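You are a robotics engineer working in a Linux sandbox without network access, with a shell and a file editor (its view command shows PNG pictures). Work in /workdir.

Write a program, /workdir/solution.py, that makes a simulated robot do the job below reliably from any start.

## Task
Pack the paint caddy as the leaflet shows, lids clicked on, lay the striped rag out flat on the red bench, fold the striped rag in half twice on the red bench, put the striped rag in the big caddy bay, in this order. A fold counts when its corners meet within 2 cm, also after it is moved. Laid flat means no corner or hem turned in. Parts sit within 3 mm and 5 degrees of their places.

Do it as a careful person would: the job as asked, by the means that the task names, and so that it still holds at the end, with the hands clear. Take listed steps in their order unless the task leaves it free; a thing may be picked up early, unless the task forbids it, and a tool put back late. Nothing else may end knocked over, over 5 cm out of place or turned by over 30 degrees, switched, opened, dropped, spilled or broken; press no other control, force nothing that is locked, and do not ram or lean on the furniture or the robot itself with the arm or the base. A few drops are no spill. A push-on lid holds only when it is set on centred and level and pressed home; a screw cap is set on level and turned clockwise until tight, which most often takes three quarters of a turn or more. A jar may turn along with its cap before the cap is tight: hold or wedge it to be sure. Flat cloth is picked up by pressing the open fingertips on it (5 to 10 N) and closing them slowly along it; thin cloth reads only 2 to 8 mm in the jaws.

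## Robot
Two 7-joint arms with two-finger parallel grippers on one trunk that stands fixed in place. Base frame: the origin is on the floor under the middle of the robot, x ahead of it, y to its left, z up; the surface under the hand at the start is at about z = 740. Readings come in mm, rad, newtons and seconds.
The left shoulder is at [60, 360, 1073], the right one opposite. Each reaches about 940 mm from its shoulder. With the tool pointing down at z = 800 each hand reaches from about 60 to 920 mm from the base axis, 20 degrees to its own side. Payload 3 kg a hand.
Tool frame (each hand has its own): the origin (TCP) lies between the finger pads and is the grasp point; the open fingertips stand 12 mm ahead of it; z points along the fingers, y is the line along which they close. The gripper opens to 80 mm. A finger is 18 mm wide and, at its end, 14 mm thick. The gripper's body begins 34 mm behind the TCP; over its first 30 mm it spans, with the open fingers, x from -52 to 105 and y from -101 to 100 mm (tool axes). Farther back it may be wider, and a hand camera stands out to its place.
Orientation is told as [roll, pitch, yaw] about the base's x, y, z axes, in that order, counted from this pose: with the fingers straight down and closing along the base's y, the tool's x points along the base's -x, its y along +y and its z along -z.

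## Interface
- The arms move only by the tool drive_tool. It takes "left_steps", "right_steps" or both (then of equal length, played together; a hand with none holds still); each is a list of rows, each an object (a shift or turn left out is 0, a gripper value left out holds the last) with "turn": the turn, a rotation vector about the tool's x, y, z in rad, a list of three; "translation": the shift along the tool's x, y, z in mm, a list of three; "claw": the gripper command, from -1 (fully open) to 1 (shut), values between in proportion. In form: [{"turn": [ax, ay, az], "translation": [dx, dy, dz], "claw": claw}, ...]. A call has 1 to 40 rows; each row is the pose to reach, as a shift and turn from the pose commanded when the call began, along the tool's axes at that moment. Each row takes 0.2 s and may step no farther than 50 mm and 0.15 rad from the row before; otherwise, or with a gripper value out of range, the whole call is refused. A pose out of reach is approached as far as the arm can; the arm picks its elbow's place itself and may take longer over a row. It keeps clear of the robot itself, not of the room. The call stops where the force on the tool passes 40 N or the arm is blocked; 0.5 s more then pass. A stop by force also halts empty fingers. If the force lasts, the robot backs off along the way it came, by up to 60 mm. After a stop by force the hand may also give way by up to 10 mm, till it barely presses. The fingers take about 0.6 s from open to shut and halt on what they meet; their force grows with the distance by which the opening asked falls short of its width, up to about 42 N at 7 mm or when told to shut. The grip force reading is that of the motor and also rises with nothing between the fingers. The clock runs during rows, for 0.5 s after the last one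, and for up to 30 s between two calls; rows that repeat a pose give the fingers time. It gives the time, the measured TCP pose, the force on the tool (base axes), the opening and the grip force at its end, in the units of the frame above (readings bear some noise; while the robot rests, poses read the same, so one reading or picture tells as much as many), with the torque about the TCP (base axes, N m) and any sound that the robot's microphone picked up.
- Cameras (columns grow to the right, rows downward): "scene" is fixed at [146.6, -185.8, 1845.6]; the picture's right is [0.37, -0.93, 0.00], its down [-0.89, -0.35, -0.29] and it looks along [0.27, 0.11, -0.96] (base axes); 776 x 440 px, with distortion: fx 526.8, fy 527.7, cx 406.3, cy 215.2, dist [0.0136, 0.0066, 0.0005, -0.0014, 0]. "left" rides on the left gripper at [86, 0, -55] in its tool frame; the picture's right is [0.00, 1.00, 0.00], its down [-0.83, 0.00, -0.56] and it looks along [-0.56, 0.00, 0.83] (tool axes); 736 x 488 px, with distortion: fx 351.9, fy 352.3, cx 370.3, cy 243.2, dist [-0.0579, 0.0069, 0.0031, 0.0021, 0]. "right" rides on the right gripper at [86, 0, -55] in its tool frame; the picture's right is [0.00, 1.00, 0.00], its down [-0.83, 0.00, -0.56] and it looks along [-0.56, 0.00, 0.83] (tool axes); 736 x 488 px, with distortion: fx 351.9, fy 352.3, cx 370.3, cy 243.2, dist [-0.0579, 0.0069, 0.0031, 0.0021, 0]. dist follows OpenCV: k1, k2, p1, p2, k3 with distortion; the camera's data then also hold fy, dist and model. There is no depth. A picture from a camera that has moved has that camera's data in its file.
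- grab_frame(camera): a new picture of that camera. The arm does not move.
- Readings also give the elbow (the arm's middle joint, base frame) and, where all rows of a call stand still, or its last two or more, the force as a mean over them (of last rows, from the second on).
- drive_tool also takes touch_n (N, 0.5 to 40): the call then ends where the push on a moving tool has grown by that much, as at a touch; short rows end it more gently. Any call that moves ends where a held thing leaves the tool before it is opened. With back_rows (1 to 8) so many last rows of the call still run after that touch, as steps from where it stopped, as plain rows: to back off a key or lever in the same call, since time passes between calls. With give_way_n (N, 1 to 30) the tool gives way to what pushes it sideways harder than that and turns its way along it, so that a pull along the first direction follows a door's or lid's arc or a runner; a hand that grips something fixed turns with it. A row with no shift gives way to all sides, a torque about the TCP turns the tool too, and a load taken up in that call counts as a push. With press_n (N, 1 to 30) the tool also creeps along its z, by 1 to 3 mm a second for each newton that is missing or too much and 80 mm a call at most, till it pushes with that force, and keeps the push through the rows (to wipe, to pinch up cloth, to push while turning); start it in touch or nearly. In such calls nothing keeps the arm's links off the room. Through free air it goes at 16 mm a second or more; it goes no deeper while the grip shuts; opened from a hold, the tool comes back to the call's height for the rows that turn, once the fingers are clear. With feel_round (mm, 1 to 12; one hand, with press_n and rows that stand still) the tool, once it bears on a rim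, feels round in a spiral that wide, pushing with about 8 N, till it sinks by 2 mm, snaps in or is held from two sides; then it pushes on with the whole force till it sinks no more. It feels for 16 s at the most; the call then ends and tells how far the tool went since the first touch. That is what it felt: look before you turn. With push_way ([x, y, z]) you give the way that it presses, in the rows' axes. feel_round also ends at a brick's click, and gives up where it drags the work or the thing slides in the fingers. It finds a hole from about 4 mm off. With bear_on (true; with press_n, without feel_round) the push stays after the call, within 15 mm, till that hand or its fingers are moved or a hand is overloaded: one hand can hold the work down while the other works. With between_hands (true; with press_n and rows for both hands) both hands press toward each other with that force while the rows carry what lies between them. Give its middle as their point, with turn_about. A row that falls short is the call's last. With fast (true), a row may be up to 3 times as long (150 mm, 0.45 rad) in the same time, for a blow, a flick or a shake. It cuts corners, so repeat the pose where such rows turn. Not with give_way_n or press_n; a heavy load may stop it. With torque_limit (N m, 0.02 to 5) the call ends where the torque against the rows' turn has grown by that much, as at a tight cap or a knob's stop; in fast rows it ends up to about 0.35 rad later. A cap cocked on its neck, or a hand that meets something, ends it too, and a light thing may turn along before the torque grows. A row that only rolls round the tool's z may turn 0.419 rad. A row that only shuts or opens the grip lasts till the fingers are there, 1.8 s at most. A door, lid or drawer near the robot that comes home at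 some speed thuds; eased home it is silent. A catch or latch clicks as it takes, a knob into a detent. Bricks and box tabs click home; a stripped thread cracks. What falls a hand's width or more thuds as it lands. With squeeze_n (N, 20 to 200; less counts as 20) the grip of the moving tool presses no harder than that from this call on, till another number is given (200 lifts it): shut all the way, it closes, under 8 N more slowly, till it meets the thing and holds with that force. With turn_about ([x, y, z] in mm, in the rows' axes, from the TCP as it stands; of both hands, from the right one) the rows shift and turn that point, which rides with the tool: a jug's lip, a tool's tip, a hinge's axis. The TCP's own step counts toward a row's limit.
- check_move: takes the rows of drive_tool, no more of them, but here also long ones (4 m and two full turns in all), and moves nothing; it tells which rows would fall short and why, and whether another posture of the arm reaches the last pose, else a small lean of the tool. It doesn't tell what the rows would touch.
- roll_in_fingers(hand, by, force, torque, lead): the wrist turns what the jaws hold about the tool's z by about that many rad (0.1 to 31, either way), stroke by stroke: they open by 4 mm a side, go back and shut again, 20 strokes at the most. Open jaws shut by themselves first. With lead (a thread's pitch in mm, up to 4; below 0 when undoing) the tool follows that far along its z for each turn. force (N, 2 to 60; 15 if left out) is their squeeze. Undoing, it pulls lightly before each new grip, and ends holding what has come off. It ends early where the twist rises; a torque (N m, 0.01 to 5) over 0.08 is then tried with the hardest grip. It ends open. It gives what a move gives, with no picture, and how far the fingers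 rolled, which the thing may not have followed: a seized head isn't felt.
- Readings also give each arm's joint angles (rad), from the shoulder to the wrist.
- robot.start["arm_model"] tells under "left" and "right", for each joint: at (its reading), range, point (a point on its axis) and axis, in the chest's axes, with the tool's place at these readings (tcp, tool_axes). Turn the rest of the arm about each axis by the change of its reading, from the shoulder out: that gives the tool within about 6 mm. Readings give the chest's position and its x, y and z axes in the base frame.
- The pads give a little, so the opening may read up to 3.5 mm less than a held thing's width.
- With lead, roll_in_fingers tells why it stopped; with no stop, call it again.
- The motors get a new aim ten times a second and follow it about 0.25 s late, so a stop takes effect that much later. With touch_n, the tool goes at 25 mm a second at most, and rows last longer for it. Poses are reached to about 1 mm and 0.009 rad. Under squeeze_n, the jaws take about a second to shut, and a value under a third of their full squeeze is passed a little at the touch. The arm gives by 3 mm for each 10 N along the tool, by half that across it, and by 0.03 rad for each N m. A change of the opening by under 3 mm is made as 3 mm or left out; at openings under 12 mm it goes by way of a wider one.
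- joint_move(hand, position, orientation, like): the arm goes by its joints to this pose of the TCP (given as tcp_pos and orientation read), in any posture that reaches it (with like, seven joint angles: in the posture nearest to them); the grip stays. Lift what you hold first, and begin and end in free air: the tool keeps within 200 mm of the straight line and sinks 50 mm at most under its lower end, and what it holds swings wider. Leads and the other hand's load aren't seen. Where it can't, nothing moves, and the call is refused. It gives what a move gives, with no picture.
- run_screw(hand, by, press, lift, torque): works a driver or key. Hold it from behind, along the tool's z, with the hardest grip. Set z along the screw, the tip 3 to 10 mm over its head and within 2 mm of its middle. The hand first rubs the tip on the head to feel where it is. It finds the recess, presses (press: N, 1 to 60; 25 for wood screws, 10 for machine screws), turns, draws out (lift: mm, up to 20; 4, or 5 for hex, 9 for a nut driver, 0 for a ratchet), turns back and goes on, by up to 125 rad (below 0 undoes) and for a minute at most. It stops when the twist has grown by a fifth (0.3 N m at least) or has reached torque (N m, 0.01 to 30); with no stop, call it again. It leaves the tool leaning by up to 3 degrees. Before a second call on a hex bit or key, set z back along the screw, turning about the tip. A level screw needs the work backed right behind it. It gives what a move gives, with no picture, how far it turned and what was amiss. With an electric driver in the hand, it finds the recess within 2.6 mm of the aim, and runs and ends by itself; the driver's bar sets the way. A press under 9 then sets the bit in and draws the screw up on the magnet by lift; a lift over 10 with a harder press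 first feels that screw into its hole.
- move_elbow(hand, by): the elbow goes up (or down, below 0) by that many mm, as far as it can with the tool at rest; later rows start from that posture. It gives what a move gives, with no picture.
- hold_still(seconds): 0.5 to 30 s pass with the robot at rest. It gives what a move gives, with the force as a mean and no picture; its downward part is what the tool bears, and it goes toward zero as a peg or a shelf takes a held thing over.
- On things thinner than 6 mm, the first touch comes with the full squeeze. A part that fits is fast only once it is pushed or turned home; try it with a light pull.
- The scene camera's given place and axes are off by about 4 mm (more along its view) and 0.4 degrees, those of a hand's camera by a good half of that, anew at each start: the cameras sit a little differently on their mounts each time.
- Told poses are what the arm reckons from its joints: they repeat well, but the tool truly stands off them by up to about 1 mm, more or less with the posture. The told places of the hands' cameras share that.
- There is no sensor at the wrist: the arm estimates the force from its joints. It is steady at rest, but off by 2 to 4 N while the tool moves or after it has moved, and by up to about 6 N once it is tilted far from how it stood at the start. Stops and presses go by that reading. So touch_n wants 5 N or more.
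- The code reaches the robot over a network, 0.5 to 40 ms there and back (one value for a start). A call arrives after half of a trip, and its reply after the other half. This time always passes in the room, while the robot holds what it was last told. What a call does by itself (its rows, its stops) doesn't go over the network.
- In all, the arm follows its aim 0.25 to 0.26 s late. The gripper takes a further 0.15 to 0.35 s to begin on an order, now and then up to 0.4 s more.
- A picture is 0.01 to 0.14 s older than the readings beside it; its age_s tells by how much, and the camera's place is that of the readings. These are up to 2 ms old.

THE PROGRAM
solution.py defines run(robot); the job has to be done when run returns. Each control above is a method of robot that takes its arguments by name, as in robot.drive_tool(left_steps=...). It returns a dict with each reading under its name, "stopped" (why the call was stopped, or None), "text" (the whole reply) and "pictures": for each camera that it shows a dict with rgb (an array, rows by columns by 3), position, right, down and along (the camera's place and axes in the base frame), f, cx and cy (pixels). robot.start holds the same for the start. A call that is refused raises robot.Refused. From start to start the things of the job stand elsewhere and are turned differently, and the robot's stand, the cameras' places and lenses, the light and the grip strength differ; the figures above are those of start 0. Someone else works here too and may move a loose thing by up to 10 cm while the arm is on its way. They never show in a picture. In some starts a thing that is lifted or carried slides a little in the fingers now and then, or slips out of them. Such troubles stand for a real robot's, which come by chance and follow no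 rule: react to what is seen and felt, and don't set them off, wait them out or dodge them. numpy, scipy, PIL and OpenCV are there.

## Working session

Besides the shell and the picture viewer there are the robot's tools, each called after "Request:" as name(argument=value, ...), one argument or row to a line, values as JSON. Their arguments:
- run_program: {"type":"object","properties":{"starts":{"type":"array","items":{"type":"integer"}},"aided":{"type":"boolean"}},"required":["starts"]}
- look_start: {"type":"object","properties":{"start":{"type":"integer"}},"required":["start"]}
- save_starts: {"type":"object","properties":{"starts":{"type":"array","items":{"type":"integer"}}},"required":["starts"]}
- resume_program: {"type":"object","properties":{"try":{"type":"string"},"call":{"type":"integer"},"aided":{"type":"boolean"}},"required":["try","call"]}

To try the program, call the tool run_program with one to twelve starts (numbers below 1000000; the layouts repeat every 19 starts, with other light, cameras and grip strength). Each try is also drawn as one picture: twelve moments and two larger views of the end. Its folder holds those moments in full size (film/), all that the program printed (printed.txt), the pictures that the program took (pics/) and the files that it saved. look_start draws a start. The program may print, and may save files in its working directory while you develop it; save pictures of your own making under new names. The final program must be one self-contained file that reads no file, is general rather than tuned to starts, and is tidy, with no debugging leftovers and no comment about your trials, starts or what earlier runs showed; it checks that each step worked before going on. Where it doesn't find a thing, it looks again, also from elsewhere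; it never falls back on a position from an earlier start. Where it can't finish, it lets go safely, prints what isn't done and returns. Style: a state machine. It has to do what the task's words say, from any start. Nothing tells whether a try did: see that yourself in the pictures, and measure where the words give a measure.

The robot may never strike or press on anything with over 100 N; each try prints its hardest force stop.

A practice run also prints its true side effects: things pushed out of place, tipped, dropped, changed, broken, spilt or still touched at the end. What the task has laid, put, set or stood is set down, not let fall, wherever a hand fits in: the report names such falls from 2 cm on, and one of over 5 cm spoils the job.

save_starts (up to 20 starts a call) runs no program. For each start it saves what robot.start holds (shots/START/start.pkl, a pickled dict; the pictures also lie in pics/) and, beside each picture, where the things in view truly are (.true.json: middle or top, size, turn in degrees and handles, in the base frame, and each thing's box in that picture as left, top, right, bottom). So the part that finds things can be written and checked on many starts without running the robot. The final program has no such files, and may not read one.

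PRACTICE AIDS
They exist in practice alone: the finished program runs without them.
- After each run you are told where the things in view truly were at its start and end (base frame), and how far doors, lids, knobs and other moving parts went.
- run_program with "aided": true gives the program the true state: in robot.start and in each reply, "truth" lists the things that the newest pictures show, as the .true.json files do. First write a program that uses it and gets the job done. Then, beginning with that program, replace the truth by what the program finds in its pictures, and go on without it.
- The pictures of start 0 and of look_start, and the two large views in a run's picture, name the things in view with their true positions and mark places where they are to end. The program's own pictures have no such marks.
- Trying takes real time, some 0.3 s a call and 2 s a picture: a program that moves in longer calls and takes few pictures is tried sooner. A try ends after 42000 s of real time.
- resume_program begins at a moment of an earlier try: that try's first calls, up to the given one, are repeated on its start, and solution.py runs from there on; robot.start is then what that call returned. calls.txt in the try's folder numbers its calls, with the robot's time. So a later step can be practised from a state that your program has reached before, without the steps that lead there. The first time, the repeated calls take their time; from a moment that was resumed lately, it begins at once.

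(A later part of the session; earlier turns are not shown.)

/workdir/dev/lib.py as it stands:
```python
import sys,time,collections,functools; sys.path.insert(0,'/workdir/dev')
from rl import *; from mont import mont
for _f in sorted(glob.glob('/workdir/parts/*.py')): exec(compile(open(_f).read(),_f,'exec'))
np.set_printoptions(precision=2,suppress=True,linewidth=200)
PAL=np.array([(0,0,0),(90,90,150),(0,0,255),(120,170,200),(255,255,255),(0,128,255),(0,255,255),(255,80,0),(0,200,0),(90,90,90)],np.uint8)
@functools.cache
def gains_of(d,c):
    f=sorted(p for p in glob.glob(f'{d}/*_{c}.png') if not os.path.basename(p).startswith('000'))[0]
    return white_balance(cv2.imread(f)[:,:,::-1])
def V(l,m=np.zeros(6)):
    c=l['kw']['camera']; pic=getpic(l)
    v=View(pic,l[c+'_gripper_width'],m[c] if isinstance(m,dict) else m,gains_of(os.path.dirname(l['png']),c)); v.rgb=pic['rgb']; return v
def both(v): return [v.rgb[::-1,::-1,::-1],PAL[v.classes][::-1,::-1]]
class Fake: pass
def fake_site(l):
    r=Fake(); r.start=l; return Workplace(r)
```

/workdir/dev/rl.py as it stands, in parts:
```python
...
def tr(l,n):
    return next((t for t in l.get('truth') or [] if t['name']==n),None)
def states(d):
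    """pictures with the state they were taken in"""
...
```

```bash
cd /workdir; grep -E "^(==|Setback)" runs/066_start259/printed.txt | sed -n '28,110p' | cut -c1-150; echo; grep -E "^(Setback)" runs/066_start{257,267,258,264,261,269}/printed.txt | cut -c1-220
```

```text
== PICK ('lid', 'green') 231
== FIT_LID ('lid', 'green') 238
== CHOOSE ('lid', 'green') 252
== PICK ('lid', 'yellow') 252
== FIT_LID ('lid', 'yellow') 260
== CHOOSE ('lid', 'yellow') 280
== PICK ('lid', 'orange') 280
== SET_DOWN ('lid', 'orange') 286
== PICK ('lid', 'orange') 297
== FIT_LID ('lid', 'orange') 305
== CHOOSE ('lid', 'orange') 323
== SEARCH ('brush', None) 323
== PICK ('brush', None) 345
== LAY_BRUSH ('brush', None) 351
Setback: the move was stopped (stopped in row 11 (right hand): the held thing left the tool; the commanded pose is now the measured one)
== RECOVER ('brush', None) 361
== SURVEY ('brush', None) 362
== CHOOSE ('brush', None) 371
== SEARCH ('brush', None) 371
== NUDGE ('brush', None) 393
== SEARCH ('brush', None) 401
== NUDGE ('brush', None) 423
== SEARCH ('brush', None) 430
== NUDGE ('brush', None) 451
== SEARCH ('brush', None) 459
== NUDGE ('brush', None) 480
== SEARCH ('brush', None) 487
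== NUDGE ('brush', None) 509
== SEARCH ('brush', None) 517
== NUDGE ('brush', None) 540
== SEARCH ('brush', None) 547
== PICK ('brush', None) 572
Setback: the fingers met something on their way to the brush
== RECOVER ('brush', None) 576
== SURVEY ('brush', None) 579
== CHOOSE ('brush', None) 586
== SEARCH ('brush', None) 586
== PICK ('brush', None) 606
Setback: the fingers met something on their way to the brush
== RECOVER ('brush', None) 611
== SURVEY ('brush', None) 615
== CHOOSE ('brush', None) 623
== SEARCH ('brush', None) 623
== PICK ('brush', None) 645
Setback: the fingers met something on their way to the brush
== RECOVER ('brush', None) 649
== SURVEY ('brush', None) 651
== CHOOSE ('brush', None) 658
== SEARCH ('brush', None) 658
== PICK ('brush', None) 680
Setback: the fingers met something on their way to the brush
== RECOVER ('brush', None) 684
== SURVEY ('brush', None) 686
== CHOOSE ('brush', None) 694
== SEARCH ('brush', None) 694
== PICK ('brush', None) 715
Setback: the fingers met something on their way to the brush
== RECOVER ('brush', None) 719
== SURVEY ('brush', None) 721
== CHOOSE ('brush', None) 729
== SEARCH ('brush', None) 729
== PICK ('brush', None) 752
Setback: the fingers met something on their way to the brush
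== RECOVER ('brush', None) 756
== SURVEY ('brush', None) 758
== CHOOSE ('brush', None) 766
== SEARCH ('brush', None) 766
== PICK ('brush', None) 788
Setback: the fingers met something on their way to the brush
== RECOVER ('brush', None) 797
== SURVEY ('brush', None) 798
== CHOOSE ('brush', None) 807
== SEARCH ('brush', None) 807
== PICK ('brush', None) 830
Setback: the fingers met something on their way to the brush
== RECOVER ('brush', None) 834
== SURVEY ('brush', None) 836
== CHOOSE ('brush', None) 846
== SEARCH ('brush', None) 846
== PICK ('brush', None) 869
Setback: the fingers met something on their way to the brush
== RECOVER ('brush', None) 874
== SURVEY ('brush', None) 878

runs/066_start257/printed.txt:Setback: the blue pot does not show in its hole
runs/066_start257/printed.txt:Setback: the blue pot does not show in its hole
runs/066_start257/printed.txt:Setback: the green lid does not click on
runs/066_start257/printed.txt:Setback: the orange lid does not click on
runs/066_start257/printed.txt:Setback: the yellow lid does not click on
runs/066_start257/printed.txt:Setback: the move was stopped (stopped in row 1 (right hand): the force on the tool passed its limit at 40 N (the readings are from after the stop); the commanded pose is now the measured on
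runs/066_start257/printed.txt:Setback: the fingers met something on their way to the brush
runs/066_start267/printed.txt:Setback: the rag is not in the right hand
runs/066_start267/printed.txt:Setback: the rag is not in the right hand
runs/066_start267/printed.txt:Setback: the move was stopped (stopped in row 8 (left hand): the held thing left the tool; the commanded pose is now the measured one)
runs/066_start267/printed.txt:Setback: the move was stopped (stopped in row 4 (right hand): the held thing left the tool; the commanded pose is now the measured one)
runs/066_start267/printed.txt:Setback: a hand fell short of its aim
runs/066_start258/printed.txt:Setback: the move was stopped (stopped in row 7 (right hand): the held thing left the tool; the commanded pose is now the measured one)
runs/066_start258/printed.txt:Setback: a hand fell short of its aim
runs/066_start258/printed.txt:Setback: the move was stopped (stopped in row 5 (left hand): the held thing left the tool; the commanded pose is now the measured one)
```

```bash
cd /workdir; awk '/== SEARCH \(.brush/{c++} c>=1' runs/066_start259/printed.txt | head -150 | cut -c1-210
```

```text
== SEARCH ('brush', None) 323
  #187 t=254.0 r=2.3 L13 [668.5, 448.6, 1126.0] o[-0.007, 0.551, -0.306] F[-2.0, 0.7, 1.4] w80.1 R13 [457.7, -80.7, 1150.0] o[-0.005, 0.601, 0.302] F[0.6, -1.7, 1.8] w80.1  
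  #188 pic left
  #189 pic right
  #190 t=256.5 r=1.7 L9 [554.8, 131.1, 1181.3] o[0.003, 0.749, -0.002] F[-1.1, 1.0, 1.1] w80.1 R9 [567.0, -399.1, 1184.4] o[-0.002, 0.797, 0.0] F[0.4, 2.0, 1.5] w80.1  
  #191 pic left
  #192 pic right
  #193 t=258.4 r=1.3 L6 [553.2, 341.9, 1180.7] o[-0.004, 0.405, -0.002] F[-1.0, 0.4, 0.7] w80.1 R6 [491.5, -239.1, 1179.6] o[0.0, 0.4, 0.002] F[1.1, -0.3, 1.2] w80.1  
  #194 pic left
  #195 pic right
  #196 t=263.4 r=3.4 L11 [399.6, 679.5, 1000.3] o[-0.006, 0.002, 0.496] F[-0.8, 0.1, 1.2] w80.1 R11 [610.3, -215.6, 951.4] o[0.492, 0.749, 0.4] F[0.1, 0.0, 1.3] w80.1  
  #197 pic right
  #198 t=265.8 r=1.8 R9 [570.9, -45.0, 939.4] o[-0.506, 0.75, 0.401] F[1.1, -1.3, 2.2] w80.1  
  #199 pic right
  #200 t=268.3 r=1.8 R8 [494.4, -175.0, 956.7] o[-0.002, 0.047, 0.405] F[1.4, -0.4, 1.1] w80.1  
  #201 pic right
  268 s: PICK
== PICK ('brush', None) 345
  #202 t=270.4 r=1.4 R5 [538.9, -147.7, 827.5] o[0.002, -0.1, 0.069] F[-0.7, -0.1, 2.0] w44.0  
  #203 pic right
  #204 t=271.6 r=0.9 R3 [540.4, -146.6, 770.9] o[0.004, -0.101, 0.08] F[1.4, -1.3, 0.1] w44.0  
  #205 t=272.8 r=1.3 R1 [540.0, -146.6, 754.7] o[0.004, -0.101, 0.08] F[-0.6, 0.5, 2.2] w44.0 {'touch_n': 9} 
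  #206 pic right
  #207 t=274.2 r=1.2 R2 [539.9, -146.6, 754.7] o[0.004, -0.101, 0.08] F[-0.6, 0.6, 2.1] w17.4  
  274 s: LAY_BRUSH
== LAY_BRUSH ('brush', None) 351
  #208 t=277.0 r=10.6 R13 [495.4, -512.1, 850.8] o[0.008, -0.105, 0.018] F[-0.4, 0.1, 0.2] w5.9  ['stopped in row 11 (right hand): the held thing left the tool; the commanded pose is now the measured one']
Setback: the move was stopped (stopped in row 11 (right hand): the held thing left the tool; the commanded pose is now the measured one)
  277 s: RECOVER
== RECOVER ('brush', None) 361
  #209 t=278.1 r=0.9 R3 [495.1, -512.0, 909.9] o[0.007, -0.105, 0.016] F[1.4, 0.9, -1.0] w5.9  
  278 s: SURVEY
== SURVEY ('brush', None) 362
  #210 t=281.2 r=2.7 L12 [649.7, 430.4, 1126.2] o[0.0, 0.546, -0.304] F[-0.3, 0.4, 1.8] w80.1 R12 [443.3, -99.1, 1150.0] o[-0.002, 0.601, 0.296] F[0.0, -0.2, 2.1] w79.8  
  #211 pic left
  #212 pic right
  #213 t=283.5 r=1.6 L8 [560.2, 172.7, 1182.3] o[-0.005, 0.754, -0.01] F[-2.0, 2.1, 0.4] w80.1 R8 [576.9, -357.8, 1183.9] o[0.005, 0.799, 0.002] F[1.7, 0.4, 2.0] w79.8  
  #214 pic left
  #215 pic right
  284 s: CHOOSE
== CHOOSE ('brush', None) 371
  284 s: SEARCH
== SEARCH ('brush', None) 371
  #216 t=286.6 r=2.0 L6 [559.5, 382.8, 1181.3] o[-0.009, 0.4, -0.007] F[0.1, 1.0, 1.5] w80.1 R6 [501.0, -197.5, 1179.8] o[0.003, 0.403, 0.003] F[1.1, 0.1, 1.1] w79.8  
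  #217 pic left
  #218 pic right
  #219 t=288.3 r=1.2 L5 [657.7, 472.3, 1127.1] o[-0.004, 0.548, -0.307] F[-0.8, -0.8, 1.6] w80.1 R5 [450.9, -57.3, 1150.9] o[0.002, 0.602, 0.306] F[-0.2, -1.2, 2.3] w79.8  
  #220 pic left
  #221 pic right
  #222 t=291.0 r=1.8 L10 [554.8, 129.4, 1182.3] o[-0.005, 0.749, -0.007] F[-1.4, 0.7, 0.8] w80.1 R10 [571.3, -401.2, 1184.4] o[0.0, 0.795, -0.005] F[-0.4, 1.5, 0.2] w79.8  
  #223 pic left
  #224 pic right
  #225 t=296.8 r=3.9 L15 [399.2, 680.0, 1000.4] o[-0.004, 0.006, 0.496] F[-0.7, 1.0, 1.3] w80.1 R15 [572.8, -530.8, 938.1] o[0.506, 0.749, -0.155] F[0.9, 0.6, 3.0] w79.8  
  #226 pic right
  #227 t=299.3 r=1.7 R9 [600.0, -355.4, 939.5] o[-0.499, 0.745, -0.159] F[0.2, 0.1, 3.5] w79.8  
  #228 pic right
  #229 t=301.5 r=1.6 R8 [465.8, -424.3, 955.8] o[0.003, 0.051, -0.155] F[2.7, 0.0, 2.6] w79.8  
  #230 pic right
  302 s: NUDGE
== NUDGE ('brush', None) 393
  #231 t=303.6 r=1.6 R5 [529.2, -424.0, 814.1] o[-0.201, 0.0, -0.012] F[-0.1, 0.1, 1.5] w0.0  
  #232 t=304.9 r=1.6 R3 [529.8, -423.8, 804.3] o[-0.201, -0.002, -0.012] F[0.3, 1.2, 2.0] w0.0 {'touch_n': 5} ["stopped in row 2 (right hand): the force on the tool changed by as much as was asked; the commande
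  #233 t=307.9 r=3.8 R12 [529.3, -367.8, 790.4] o[-0.201, 0.0, -0.012] F[0.9, -2.1, 2.6] w0.0 {'press_n': 5} 
  #234 t=309.0 r=0.9 R3 [528.9, -368.0, 850.5] o[-0.199, -0.002, -0.014] F[3.1, 0.8, -1.7] w0.0  
  309 s: SEARCH
== SEARCH ('brush', None) 401
  #235 t=312.5 r=2.5 L11 [553.3, 339.6, 1180.5] o[0.0, 0.405, -0.002] F[-0.5, -0.3, 1.6] w80.1 R11 [495.2, -241.1, 1180.4] o[0.0, 0.4, 0.002] F[0.4, 0.3, 1.7] w79.8  
  #236 pic left
  #237 pic right
  #238 t=315.0 r=1.7 L5 [652.1, 427.8, 1127.0] o[-0.003, 0.553, -0.309] F[-1.2, 0.8, 1.5] w80.1 R5 [444.9, -101.1, 1150.6] o[0.003, 0.604, 0.303] F[1.0, -1.5, 2.7] w79.8  
  #239 pic left
  #240 pic right
  #241 t=318.0 r=2.1 L8 [545.0, 155.4, 1181.1] o[-0.005, 0.756, -0.009] F[-1.3, -0.2, 2.2] w80.1 R8 [561.6, -375.5, 1183.9] o[0.002, 0.798, 0.009] F[-0.1, 0.8, 1.3] w79.8  
  #242 pic left
  #243 pic right
  #244 t=323.2 r=3.5 L14 [399.7, 680.1, 999.7] o[0.0, 0.004, 0.491] F[-1.1, -2.1, 2.2] w80.1 R14 [572.6, -496.4, 938.5] o[0.504, 0.754, -0.089] F[0.5, 1.5, 2.4] w79.8  
  #245 pic right
  #246 t=325.7 r=1.7 R9 [588.5, -320.1, 939.3] o[-0.497, 0.752, -0.086] F[0.4, -1.6, 2.4] w79.8  
  #247 pic right
  #248 t=327.9 r=1.6 R8 [458.6, -397.6, 956.2] o[0.005, 0.049, -0.089] F[3.4, 1.3, 0.2] w79.8  
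  #249 pic right
  328 s: NUDGE
== NUDGE ('brush', None) 423
  #250 t=330.1 r=1.7 R6 [531.0, -402.4, 795.8] o[-0.199, -0.003, -0.007] F[0.7, -0.1, 2.6] w0.0  
  #251 t=331.4 r=1.8 R2 [530.8, -402.6, 786.7] o[-0.199, -0.005, -0.007] F[0.4, -0.5, 1.6] w0.0 {'touch_n': 5} ["stopped in row 1 (right hand): the force on the tool changed by as much as was asked; the command
  #252 t=333.5 r=2.7 R8 [530.9, -367.3, 778.1] o[-0.199, -0.003, -0.007] F[-0.2, -0.7, 1.2] w0.0 {'press_n': 5} 
  #253 t=334.6 r=0.9 R3 [531.3, -366.5, 838.4] o[-0.197, -0.005, -0.009] F[0.1, -1.0, -0.4] w0.0  
  335 s: SEARCH
== SEARCH ('brush', None) 430
  #254 t=337.2 r=1.8 L10 [542.2, 363.5, 1178.8] o[0.0, 0.401, -0.01] F[-0.9, 2.1, 1.0] w80.1 R10 [486.7, -214.0, 1180.2] o[0.002, 0.4, 0.004] F[1.1, 0.8, 0.7] w79.5  
  #255 pic left
  #256 pic right
  #257 t=339.6 r=1.6 L5 [641.2, 451.3, 1124.7] o[-0.002, 0.557, -0.307] F[-1.8, 0.1, 2.8] w80.1 R5 [436.4, -74.2, 1151.1] o[0.006, 0.6, 0.302] F[1.0, -1.3, 2.2] w79.5  
  #258 pic left
  #259 pic right
  #260 t=342.1 r=1.7 L9 [546.9, 162.6, 1178.9] o[0.005, 0.752, -0.005] F[-0.5, 1.1, 2.3] w80.1 R9 [567.2, -365.0, 1184.1] o[0.003, 0.803, 0.0] F[-0.8, 0.8, 2.1] w79.5  
  #261 pic left
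  #262 pic right
  #263 t=347.3 r=3.4 L14 [399.7, 680.0, 999.1] o[0.001, 0.005, 0.494] F[-1.6, -0.2, 0.1] w80.1 R14 [572.9, -495.5, 939.0] o[0.496, 0.752, -0.092] F[-0.3, 0.3, 0.9] w79.5  
  #264 pic right
  #265 t=349.7 r=1.8 R9 [588.5, -318.9, 939.3] o[-0.503, 0.749, -0.091] F[-0.1, -3.0, 1.6] w79.5  
  #266 pic right
  #267 t=351.9 r=1.7 R8 [459.5, -396.7, 956.4] o[-0.002, 0.051, -0.091] F[2.0, 0.9, 0.6] w79.5  
  #268 pic right
  352 s: NUDGE
== NUDGE ('brush', None) 451
  #269 t=354.2 r=1.8 R6 [519.8, -402.5, 786.1] o[-0.196, 0.003, -0.011] F[-2.8, -1.2, 8.7] w0.0  
  #270 t=355.1 r=1.5 R2 [519.7, -402.5, 786.2] o[-0.194, 0.003, -0.009] F[0.3, 0.0, 4.3] w0.0 {'touch_n': 5} ["stopped in row 1 (right hand): the force on the tool changed by as much as was asked; the commanded
  #271 t=357.5 r=3.4 R9 [520.2, -365.8, 777.4] o[-0.196, 0.003, -0.009] F[0.7, -0.6, 0.5] w0.0 {'press_n': 5} 
  #272 t=358.6 r=0.9 R3 [520.1, -365.8, 837.1] o[-0.196, 0.005, -0.011] F[0.9, 0.9, -1.3] w0.0  
  359 s: SEARCH
== SEARCH ('brush', None) 459
  #273 t=362.0 r=2.3 L10 [549.6, 374.5, 1178.4] o[-0.002, 0.403, -0.008] F[-0.5, 0.5, 2.4] w80.1 R10 [489.4, -203.7, 1179.5] o[-0.002, 0.398, 0.003] F[0.6, 0.4, -0.5] w80.1  
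  #274 pic left
  #275 pic right
  #276 t=363.8 r=1.3 L5 [648.1, 464.3, 1123.2] o[-0.005, 0.555, -0.311] F[-2.9, -0.2, 2.2] w80.1 R5 [439.8, -63.2, 1148.6] o[-0.005, 0.6, 0.3] F[2.4, -1.0, 1.4] w80.1  
  #277 pic left
  #278 pic right
  #279 t=366.6 r=2.0 L10 [560.6, 126.1, 1178.4] o[-0.002, 0.756, -0.011] F[-0.4, 0.6, 0.3] w80.1 R10 [576.5, -401.4, 1183.6] o[-0.002, 0.797, -0.002] F[2.6, -1.5, 1.8] w80.1  
  #280 pic left
  #281 pic right
  #282 t=372.3 r=3.8 L15 [399.9, 680.4, 999.7] o[0.002, 0.007, 0.49] F[0.2, 0.8, 1.9] w80.1 R15 [570.8, -495.3, 939.1] o[0.501, 0.747, -0.091] F[0.0, 0.0, 2.9] w80.1  
  #283 pic right
  #284 t=374.7 r=1.8 R9 [586.9, -318.4, 938.6] o[-0.508, 0.752, -0.094] F[1.1, -1.9, 1.1] w80.1  
  #285 pic right
  #286 t=376.9 r=1.7 R8 [457.5, -395.3, 956.2] o[0.0, 0.047, -0.089] F[0.9, 1.1, 1.1] w80.1  
  #287 pic right
  377 s: NUDGE
== NUDGE ('brush', None) 480
  #288 t=379.2 r=1.9 R6 [524.1, -402.2, 786.2] o[-0.203, 0.0, -0.007] F[-0.1, -0.6, 4.1] w0.0  
  #289 t=380.1 r=1.5 R2 [524.0, -402.1, 786.3] o[-0.203, 0.0, -0.007] F[-0.7, -0.6, 2.3] w0.0 {'touch_n': 5} ["stopped in row 1 (right hand): the force on the tool changed by as much as was asked; the commanded
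  #290 t=382.3 r=2.6 R8 [524.4, -365.8, 777.5] o[-0.203, 0.0, -0.007] F[0.0, -1.0, 2.1] w0.0 {'press_n': 5} 
  #291 t=383.4 r=0.8 R3 [524.3, -366.1, 837.5] o[-0.203, 0.0, -0.007] F[-0.2, -0.8, -0.7] w0.0  
  383 s: SEARCH
== SEARCH ('brush', None) 487
  #292 t=386.9 r=2.4 L11 [557.9, 336.6, 1177.6] o[0.002, 0.407, -0.005] F[-1.1, 0.7, 0.9] w80.1 R11 [500.5, -243.7, 1179.9] o[-0.002, 0.401, 0.0] F[0.7, -0.3, 1.2] w79.5  
  #293 pic left
  #294 pic right
  #295 t=389.4 r=1.7 L5 [656.6, 425.0, 1123.2] o[-0.002, 0.558, -0.31] F[-0.4, 1.3, 2.4] w80.1 R5 [450.1, -103.1, 1150.5] o[0.0, 0.6, 0.299] F[-0.1, -0.7, 0.9] w79.5  
  #296 pic left
  #297 pic right
  #298 t=392.4 r=2.1 L8 [557.7, 171.1, 1177.5] o[0.0, 0.763, -0.01] F[-1.5, 1.2, 1.6] w80.1 R8 [574.3, -357.8, 1184.0] o[0.0, 0.801, 0.002] F[0.3, -1.3, 1.4] w79.5  
  #299 pic left
  #300 pic right
  #301 t=398.3 r=4.0 L14 [400.4, 680.0, 998.7] o[0.002, 0.003, 0.487] F[0.3, 1.2, 0.0] w80.1 R14 [570.7, -496.6, 938.6] o[0.503, 0.747, -0.091] F[0.8, 3.5, 1.7] w79.5  
  #302 pic right
  #303 t=400.7 r=1.7 R9 [586.8, -320.9, 938.8] o[-0.503, 0.752, -0.096] F[0.6, -1.9, 2.0] w79.5  
  #304 pic right
  #305 t=402.9 r=1.6 R8 [457.6, -397.4, 956.3] o[0.002, 0.052, -0.089] F[1.9, -0.4, -1.3] w79.5  
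  #306 pic right
```

```bash
cd /workdir; cat dev/mont.py dev/rl.py; python - <<'EOF'
import sys; sys.path.insert(0,'/workdir/dev')
from lib import *
d='/workdir/runs/066_start259'
S=states(d)
last=None
for s,l in S:
    t=tr(l,'sash brush')
    if t and l['n']>200 and l['n']<460:
        k=str({a:b for a,b in t.items() if a not in('box','name','size')})
        if k!=last: print(l['n'],s,k[:250]); last=k
EOF
awk '/== PICK \(.brush/{c++} c>=2' runs/066_start259/printed.txt | head -14 | cut -c1-250
```

```text
import sys,cv2,numpy as np,os
def mont(files,out,cols=2,scale=1.0,rot=False):
    ims=[]
    for f in files:
        im=cv2.imread(f) if isinstance(f,str) else f
        if rot: im=im[::-1,::-1].copy()
        im=cv2.resize(im,None,fx=scale,fy=scale,interpolation=cv2.INTER_AREA if scale<1 else cv2.INTER_CUBIC)
        if isinstance(f,str): cv2.putText(im,'/'.join(f.split('/')[1:2]+f.split('/')[-1:])[:-4],(4,14),0,0.45,(0,255,255),1)
        ims.append(im)
    h=max(i.shape[0] for i in ims);w=max(i.shape[1] for i in ims)
    ims=[cv2.copyMakeBorder(i,0,h-i.shape[0],0,w-i.shape[1],0) for i in ims]
    while len(ims)%cols: ims.append(ims[0]*0)
    cv2.imwrite(out,np.vstack([np.hstack(ims[k:k+cols]) for k in range(0,len(ims),cols)]))
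if __name__=='__main__':
    a=sys.argv[1:]
    mont(a[4:],a[0],int(a[1]),float(a[2]),a[3]=='r')
import pickle,glob,os,sys,json,cv2,numpy as np
def readlog(d):
    L=[]
    with open(d+'/log.pkl','rb') as f:
        while True:
            try: L.append(pickle.load(f))
            except EOFError: break
    prev={}; known={}
    for l in L[::-1]: known.update({t['name']:t for t in l.get('truth') or []})
    for l in L:
        l['fresh']=[t['name'] for t in l.get('truth') or []]
        known.update({t['name']:t for t in l.get('truth') or []}); l['truth']=list(known.values())
    for l in L:
        if 'left_tcp_pos' in l: prev={k:v for k,v in l.items() if k.startswith(('left_','right_','time'))}
        else: l.update(prev)
    pics=sorted([p for p in glob.glob(d+'/pics/*.png') if not os.path.basename(p).startswith('000')],key=lambda p:int(os.path.basename(p).split('_')[0]))
    G=[l for l in L if l['call']=='grab_frame']
    for l,p in zip(G,pics[len(pics)-len(G):] if len(pics)>=len(G) else pics): l['png']=p
    return L
def getpic(l):
    c=l['kw']['camera']; d=dict(l['cams'][c]); d['rgb']=np.ascontiguousarray(cv2.imread(l['png'])[:,:,::-1]); return d
def tagged(d):
    tags=[l[4:].strip() for l in open(d+'/printed.txt') if l.startswith('PIC')]
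    return list(zip(tags,[l for l in readlog(d) if l['call']=='grab_frame']))
def tr(l,n):
    return next((t for t in l.get('truth') or [] if t['name']==n),None)
def states(d):
    """pictures with the state they were taken in"""
    import re
    st={}; cur=''
    for line in open(d+'/printed.txt'):
        if line.startswith('=='): cur=line[3:].strip()
        m=re.match(r'\s+#(\d+) ',line)
        if m: st[int(m.group(1))]=cur
    return [(st.get(l['n'],''),l) for l in readlog(d) if l['call']=='grab_frame']
201 SEARCH ('brush', None) 323 {'centre': [562.0, -145.0, 748.0], 'yaw': -86.0, 'tilt': 0, 'foot_top_z': [739.0, 757.0]}
211 SURVEY ('brush', None) 362 {'centre': [528.0, -426.0, 784.0], 'yaw': -88.0, 'tilt': 0, 'foot_top_z': [775.0, 793.0]}
236 SEARCH ('brush', None) 401 {'centre': [522.0, -405.0, 763.0], 'yaw': 178.0, 'tilt': 90, 'foot_top_z': [736.0, 790.0]}
255 SEARCH ('brush', None) 430 {'centre': [521.0, -405.0, 763.0], 'yaw': 178.0, 'tilt': 90, 'foot_top_z': [736.0, 790.0]}
274 SEARCH ('brush', None) 459 {'centre': [521.0, -405.0, 763.0], 'yaw': 176.0, 'tilt': 90, 'foot_top_z': [736.0, 790.0]}
293 SEARCH ('brush', None) 487 {'centre': [521.0, -406.0, 763.0], 'yaw': 175.0, 'tilt': 90, 'foot_top_z': [736.0, 790.0]}
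312 SEARCH ('brush', None) 517 {'centre': [523.0, -389.0, 754.0], 'yaw': 89.0, 'tilt': 180, 'foot_top_z': [745.0, 763.0]}
331 SEARCH ('brush', None) 547 {'centre': [523.0, -368.0, 754.0], 'yaw': 91.0, 'tilt': 180, 'foot_top_z': [745.0, 763.0]}
== PICK ('brush', None) 572
  #345 t=458.3 r=1.4 R5 [502.4, -368.3, 835.3] o[0.0, -0.056, 0.032] F[0.4, 0.0, 3.2] w43.7  
  #346 pic right
  #347 t=459.5 r=0.9 R3 [503.5, -368.3, 779.8] o[-0.005, 0.008, 0.014] F[-0.1, -1.7, 1.1] w43.7  
  #348 t=460.5 r=1.1 R2 [503.4, -368.8, 778.5] o[-0.005, 0.007, 0.014] F[-0.1, 0.5, 1.1] w43.7 {'touch_n': 9} ["stopped in row 1 (right hand): the force on the tool changed by as much as was asked; the commanded pose now lies on the row's line, as fa
Setback: the fingers met something on their way to the brush
  460 s: RECOVER
== RECOVER ('brush', None) 576
  #349 t=462.0 r=1.1 R5 [502.8, -369.4, 909.7] o[-0.005, 0.007, 0.014] F[0.6, 0.1, -1.5] w43.7  
  #350 t=464.8 r=2.1 L0 [400.8, 680.3, 1000.3] o[0.002, -0.001, 0.502] F[-0.9, 0.8, 2.7] w80.1 {'hand': 'left', 'position': [400.0, 680.0, 1000.0], 'like': [-0.7551044034786732, -0.1, 0.0, 2.2, 0.0, 1.0, -0.25510440347867325], 'orientation': [0.0, 0.
  465 s: SURVEY
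== SURVEY ('brush', None) 579
  #351 t=467.6 r=2.2 L11 [546.3, 348.5, 1181.4] o[-0.002, 0.395, -0.005] F[-1.9, 1.6, 0.5] w80.1 R11 [486.0, -231.8, 1180.1] o[0.0, 0.393, 0.0] F[-0.5, -1.1, -0.4] w79.5  
  #352 pic left
```

```bash
cd /workdir; grep -E "^(==|Setback)" runs/066_start257/printed.txt | sed -n '1,75p' | cut -c1-110 | tr '\n' ';' ; echo; awk '/== SEAT_POT \(.pot., .blue/{c++} c>=1' runs/066_start257/printed.txt | grep -v " s: " | head -62 | cut -c1-230
```

```text
== SURVEY None 0;== CHOOSE None 53;== PICK ('pot', 'green') 53;== SET_DOWN ('pot', 'green') 61;== PICK ('pot', 'green') 73;== SEAT_POT ('pot', 'green') 82;== CHOOSE ('pot', 'green') 92;== PICK ('pot', 'yellow') 92;== SET_DOWN ('pot', 'yellow') 100;== PICK ('pot', 'yellow') 110;== SEAT_POT ('pot', 'yellow') 118;== CHOOSE ('pot', 'yellow') 128;== PICK ('pot', 'blue') 128;== SET_DOWN ('pot', 'blue') 135;== PICK ('pot', 'blue') 146;== SEAT_POT ('pot', 'blue') 154;Setback: the blue pot does not show in its hole;== RECOVER ('pot', 'blue') 249;== SURVEY ('pot', 'blue') 250;== CHOOSE ('pot', 'blue') 259;== SEARCH ('pot', 'blue') 259;== PICK ('pot', 'blue') 280;== SEAT_POT ('pot', 'blue') 287;Setback: the blue pot does not show in its hole;== RECOVER ('pot', 'blue') 333;== SURVEY ('pot', 'blue') 334;== CHOOSE ('pot', 'blue') 345;== SEARCH ('pot', 'blue') 345;== PICK ('pot', 'blue') 367;== SEAT_POT ('pot', 'blue') 374;== CHOOSE ('pot', 'blue') 458;== PICK ('pot', 'orange') 458;== SET_DOWN ('pot', 'orange') 464;== PICK ('pot', 'orange') 478;== SEAT_POT ('pot', 'orange') 486;== CHOOSE ('pot', 'orange') 499;== PICK ('lid', 'green') 499;== SET_DOWN ('lid', 'green') 505;== PICK ('lid', 'green') 518;== FIT_LID ('lid', 'green') 526;Setback: the green lid does not click on;== RECOVER ('lid', 'green') 659;== SET_DOWN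 ('lid', 'green') 660;== PICK ('lid', 'green') 674;== FIT_LID ('lid', 'green') 680;== CHOOSE ('lid', 'green') 762;== PICK ('lid', 'blue') 762;== FIT_LID ('lid', 'blue') 769;== CHOOSE ('lid', 'blue') 808;== PICK ('lid', 'orange') 808;== FIT_LID ('lid', 'orange') 816;Setback: the orange lid does not click on;== RECOVER ('lid', 'orange') 890;== SET_DOWN ('lid', 'orange') 891;== PICK ('lid', 'orange') 904;== FIT_LID ('lid', 'orange') 909;== CHOOSE ('lid', 'orange') 956;== PICK ('lid', 'yellow') 956;== FIT_LID ('lid', 'yellow') 963;Setback: the yellow lid does not click on;== RECOVER ('lid', 'yellow') 1074;== SET_DOWN ('lid', 'yellow') 1076;== PICK ('lid', 'yellow') 1088;== FIT_LID ('lid', 'yellow') 1093;== CHOOSE ('lid', 'yellow') 1114;== PICK ('brush', None) 1114;== LAY_BRUSH ('brush', None) 1123;== TRIM_BRUSH ('brush', None) 1136;Setback: the move was stopped (stopped in row 1 (right hand): the force on the tool passed its limit at 40 N (;== RECOVER ('brush', None) 1142;== SURVEY ('brush', None) 1147;== CHOOSE ('brush', None) 1154;== SEARCH ('brush', None) 1154;== PICK ('brush', None) 1175;Setback: the fingers met something on their way to the brush;
== SEAT_POT ('pot', 'blue') 154
  #87 t=122.2 r=3.3 R12 [429.7, -376.6, 836.0] o[-0.004, -0.005, 0.019] F[-1.5, 0.6, -0.1] w51.8  
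  #88 pic right
  #89 t=124.3 r=2.4 R8 [480.0, -229.9, 1069.4] o[-0.005, -0.003, 0.019] F[0.5, 0.9, -1.9] w51.8  
  #90 pic right
  #91 t=126.6 r=2.5 R8 [433.2, -378.4, 836.0] o[-0.004, -0.005, 0.019] F[-1.6, 1.2, -1.3] w51.8  
  #92 pic right
  #93 t=128.8 r=2.4 R8 [484.4, -233.0, 1069.1] o[-0.005, -0.003, 0.019] F[-2.6, 0.7, 1.4] w51.8  
  #94 pic right
  #95 t=131.1 r=2.4 R8 [434.1, -378.5, 835.4] o[-0.003, -0.005, 0.017] F[-1.1, -0.4, -1.6] w51.8  
  #96 pic right
  #97 t=131.8 r=0.8 R1 [433.4, -377.1, 828.4] o[-0.004, -0.003, 0.019] F[-1.2, 0.9, 0.2] w51.8  
  #98 t=132.5 r=0.7 R1 [433.9, -378.2, 826.8] o[-0.004, -0.003, 0.019] F[-1.4, 1.7, 0.1] w51.8  
  #99 t=133.6 r=1.3 R3 [434.6, -378.1, 822.2] o[-0.004, -0.003, 0.019] F[-1.2, 2.4, -1.3] w51.8 {'touch_n': 8} ["stopped in row 2 (right hand): the force on the tool changed by as much as was asked; the commanded pose now lies on 
  #100 t=134.5 r=1.1 R1 [433.7, -377.5, 836.2] o[0.002, 0.0, 0.017] F[-1.7, 1.6, -1.2] w51.8  
  #101 pic right
  #102 t=136.7 r=2.3 R8 [483.5, -233.3, 1070.2] o[0.002, 0.0, 0.017] F[-0.3, -1.2, -0.5] w51.8  
  #103 pic right
  #104 t=139.1 r=2.5 R8 [434.2, -378.1, 836.4] o[0.002, -0.002, 0.019] F[-1.8, 0.0, -0.6] w51.8  
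  #105 pic right
  #106 t=139.8 r=0.8 R1 [433.4, -377.4, 829.7] o[0.002, -0.002, 0.019] F[-1.5, 0.8, -0.7] w51.8  
  #107 t=141.2 r=1.8 R3 [432.8, -377.2, 820.0] o[0.003, 0.0, 0.019] F[-3.4, 2.3, 0.0] w51.8 {'touch_n': 8} ["stopped in row 2 (right hand): the force on the tool changed by as much as was asked; the commanded pose now lies on the 
  #108 t=143.5 r=2.5 R9 [484.5, -233.7, 1070.1] o[0.002, 0.0, 0.019] F[-2.6, -1.2, -1.6] w51.8  
  #109 pic right
  #110 t=145.7 r=2.4 R8 [436.7, -378.5, 836.5] o[0.001, -0.011, 0.021] F[-2.2, 0.5, -0.1] w51.8  
  #111 pic right
  #112 t=147.9 r=4.0 R8 [484.3, -233.4, 1069.9] o[0.001, -0.011, 0.021] F[-0.9, 0.5, -2.1] w51.8  
  #113 pic right
  #114 t=150.2 r=2.4 R8 [436.2, -378.4, 836.1] o[0.003, -0.009, 0.023] F[-2.3, 0.1, 0.8] w51.8  
  #115 pic right
  #116 t=150.9 r=0.9 R1 [435.9, -377.7, 829.3] o[0.003, -0.007, 0.023] F[-1.5, -0.6, 0.2] w51.8  
  #117 t=152.1 r=1.5 R3 [436.6, -377.5, 822.2] o[0.003, -0.007, 0.023] F[-1.1, 0.3, -0.1] w51.8 {'touch_n': 8} ["stopped in row 2 (right hand): the force on the tool changed by as much as was asked; the commanded pose now lies on 
  #118 t=152.8 r=0.8 R1 [431.6, -377.7, 836.2] o[-0.002, 0.0, 0.024] F[-0.7, -0.4, -0.5] w51.8  
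  #119 pic right
  #120 t=155.0 r=2.3 R8 [484.8, -232.3, 1069.8] o[-0.002, 0.002, 0.023] F[-1.7, -1.6, -1.1] w51.8  
  #121 pic right
  #122 t=157.3 r=2.4 R8 [431.0, -377.9, 836.4] o[-0.002, 0.0, 0.023] F[-1.6, 0.9, -0.7] w51.8  
  #123 pic right
  #124 t=158.0 r=0.8 R1 [432.8, -378.1, 829.3] o[-0.002, 0.0, 0.023] F[-1.9, -0.1, -0.4] w51.8  
  #125 t=159.3 r=1.7 R3 [433.1, -377.6, 820.6] o[0.0, 0.0, 0.023] F[-2.3, 0.0, -1.0] w51.8 {'touch_n': 8} ["stopped in row 2 (right hand): the force on the tool changed by as much as was asked; the commanded pose now lies on the r
  #126 t=160.0 r=0.9 R1 [433.1, -376.2, 835.4] o[0.0, 0.0, 0.023] F[-2.5, -0.8, -1.4] w51.8  
  #127 pic right
  #128 t=162.2 r=2.3 R8 [485.1, -233.1, 1069.5] o[0.002, 0.0, 0.019] F[-1.8, 0.3, -0.6] w51.8  
  #129 pic right
  #130 t=164.5 r=2.4 R8 [433.3, -376.9, 836.1] o[0.0, -0.004, 0.019] F[-1.9, -0.5, 2.2] w51.8  
  #131 pic right
  #132 t=165.2 r=0.9 R1 [433.8, -376.0, 829.0] o[0.0, -0.002, 0.019] F[-2.9, 0.5, 1.9] w51.8  
  #133 t=166.4 r=1.5 R3 [434.6, -376.2, 821.7] o[0.0, -0.002, 0.021] F[-1.9, -0.9, 1.0] w51.8 {'touch_n': 8} ["stopped in row 2 (right hand): the force on the tool changed by as much as was asked; the commanded pose now lies on th
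  #134 t=167.1 r=1.5 R1 [432.8, -379.4, 836.0] o[0.0, -0.002, 0.019] F[-2.0, 0.5, -1.9] w51.8  
  #135 pic right
  #136 t=167.9 r=0.8 R1 [433.9, -380.0, 829.4] o[0.0, -0.002, 0.019] F[-2.1, 1.6, -1.1] w51.8  
  #137 t=169.1 r=1.4 R3 [434.2, -379.9, 822.2] o[0.0, -0.002, 0.019] F[-2.3, 0.9, -1.0] w51.8 {'touch_n': 8} ["stopped in row 2 (right hand): the force on the tool changed by as much as was asked; the commanded pose now lies on th
  #138 t=169.8 r=0.8 R1 [437.0, -377.5, 836.3] o[0.0, -0.002, 0.019] F[-2.3, 1.2, -0.1] w51.8  
  #139 pic right
  #140 t=171.9 r=2.5 R8 [484.5, -232.7, 1070.4] o[0.004, -0.002, 0.017] F[-0.2, 0.6, -0.2] w51.8  
  #141 pic right
  #142 t=174.2 r=2.6 R8 [437.1, -378.4, 836.3] o[0.005, -0.003, 0.017] F[-1.8, 1.8, 0.4] w51.8  
  #143 pic right
  #144 t=175.0 r=0.9 R1 [437.8, -376.0, 829.2] o[0.005, -0.003, 0.017] F[-1.3, 2.4, 0.0] w51.8  
  #145 t=175.7 r=0.8 R1 [436.8, -377.7, 827.4] o[0.005, -0.003, 0.017] F[-1.5, 2.6, -0.5] w51.8  
  #146 t=176.9 r=1.8 R3 [437.4, -377.6, 821.6] o[0.005, -0.005, 0.017] F[-1.4, 0.9, 1.5] w51.8 {'touch_n': 8} ["stopped in row 2 (right hand): the force on the tool changed by as much as was asked; the commanded pose now lies on t
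  #147 t=177.8 r=1.1 R2 [429.7, -377.0, 836.2] o[0.0, 0.004, 0.017] F[-1.0, 0.4, 0.4] w51.8  
```

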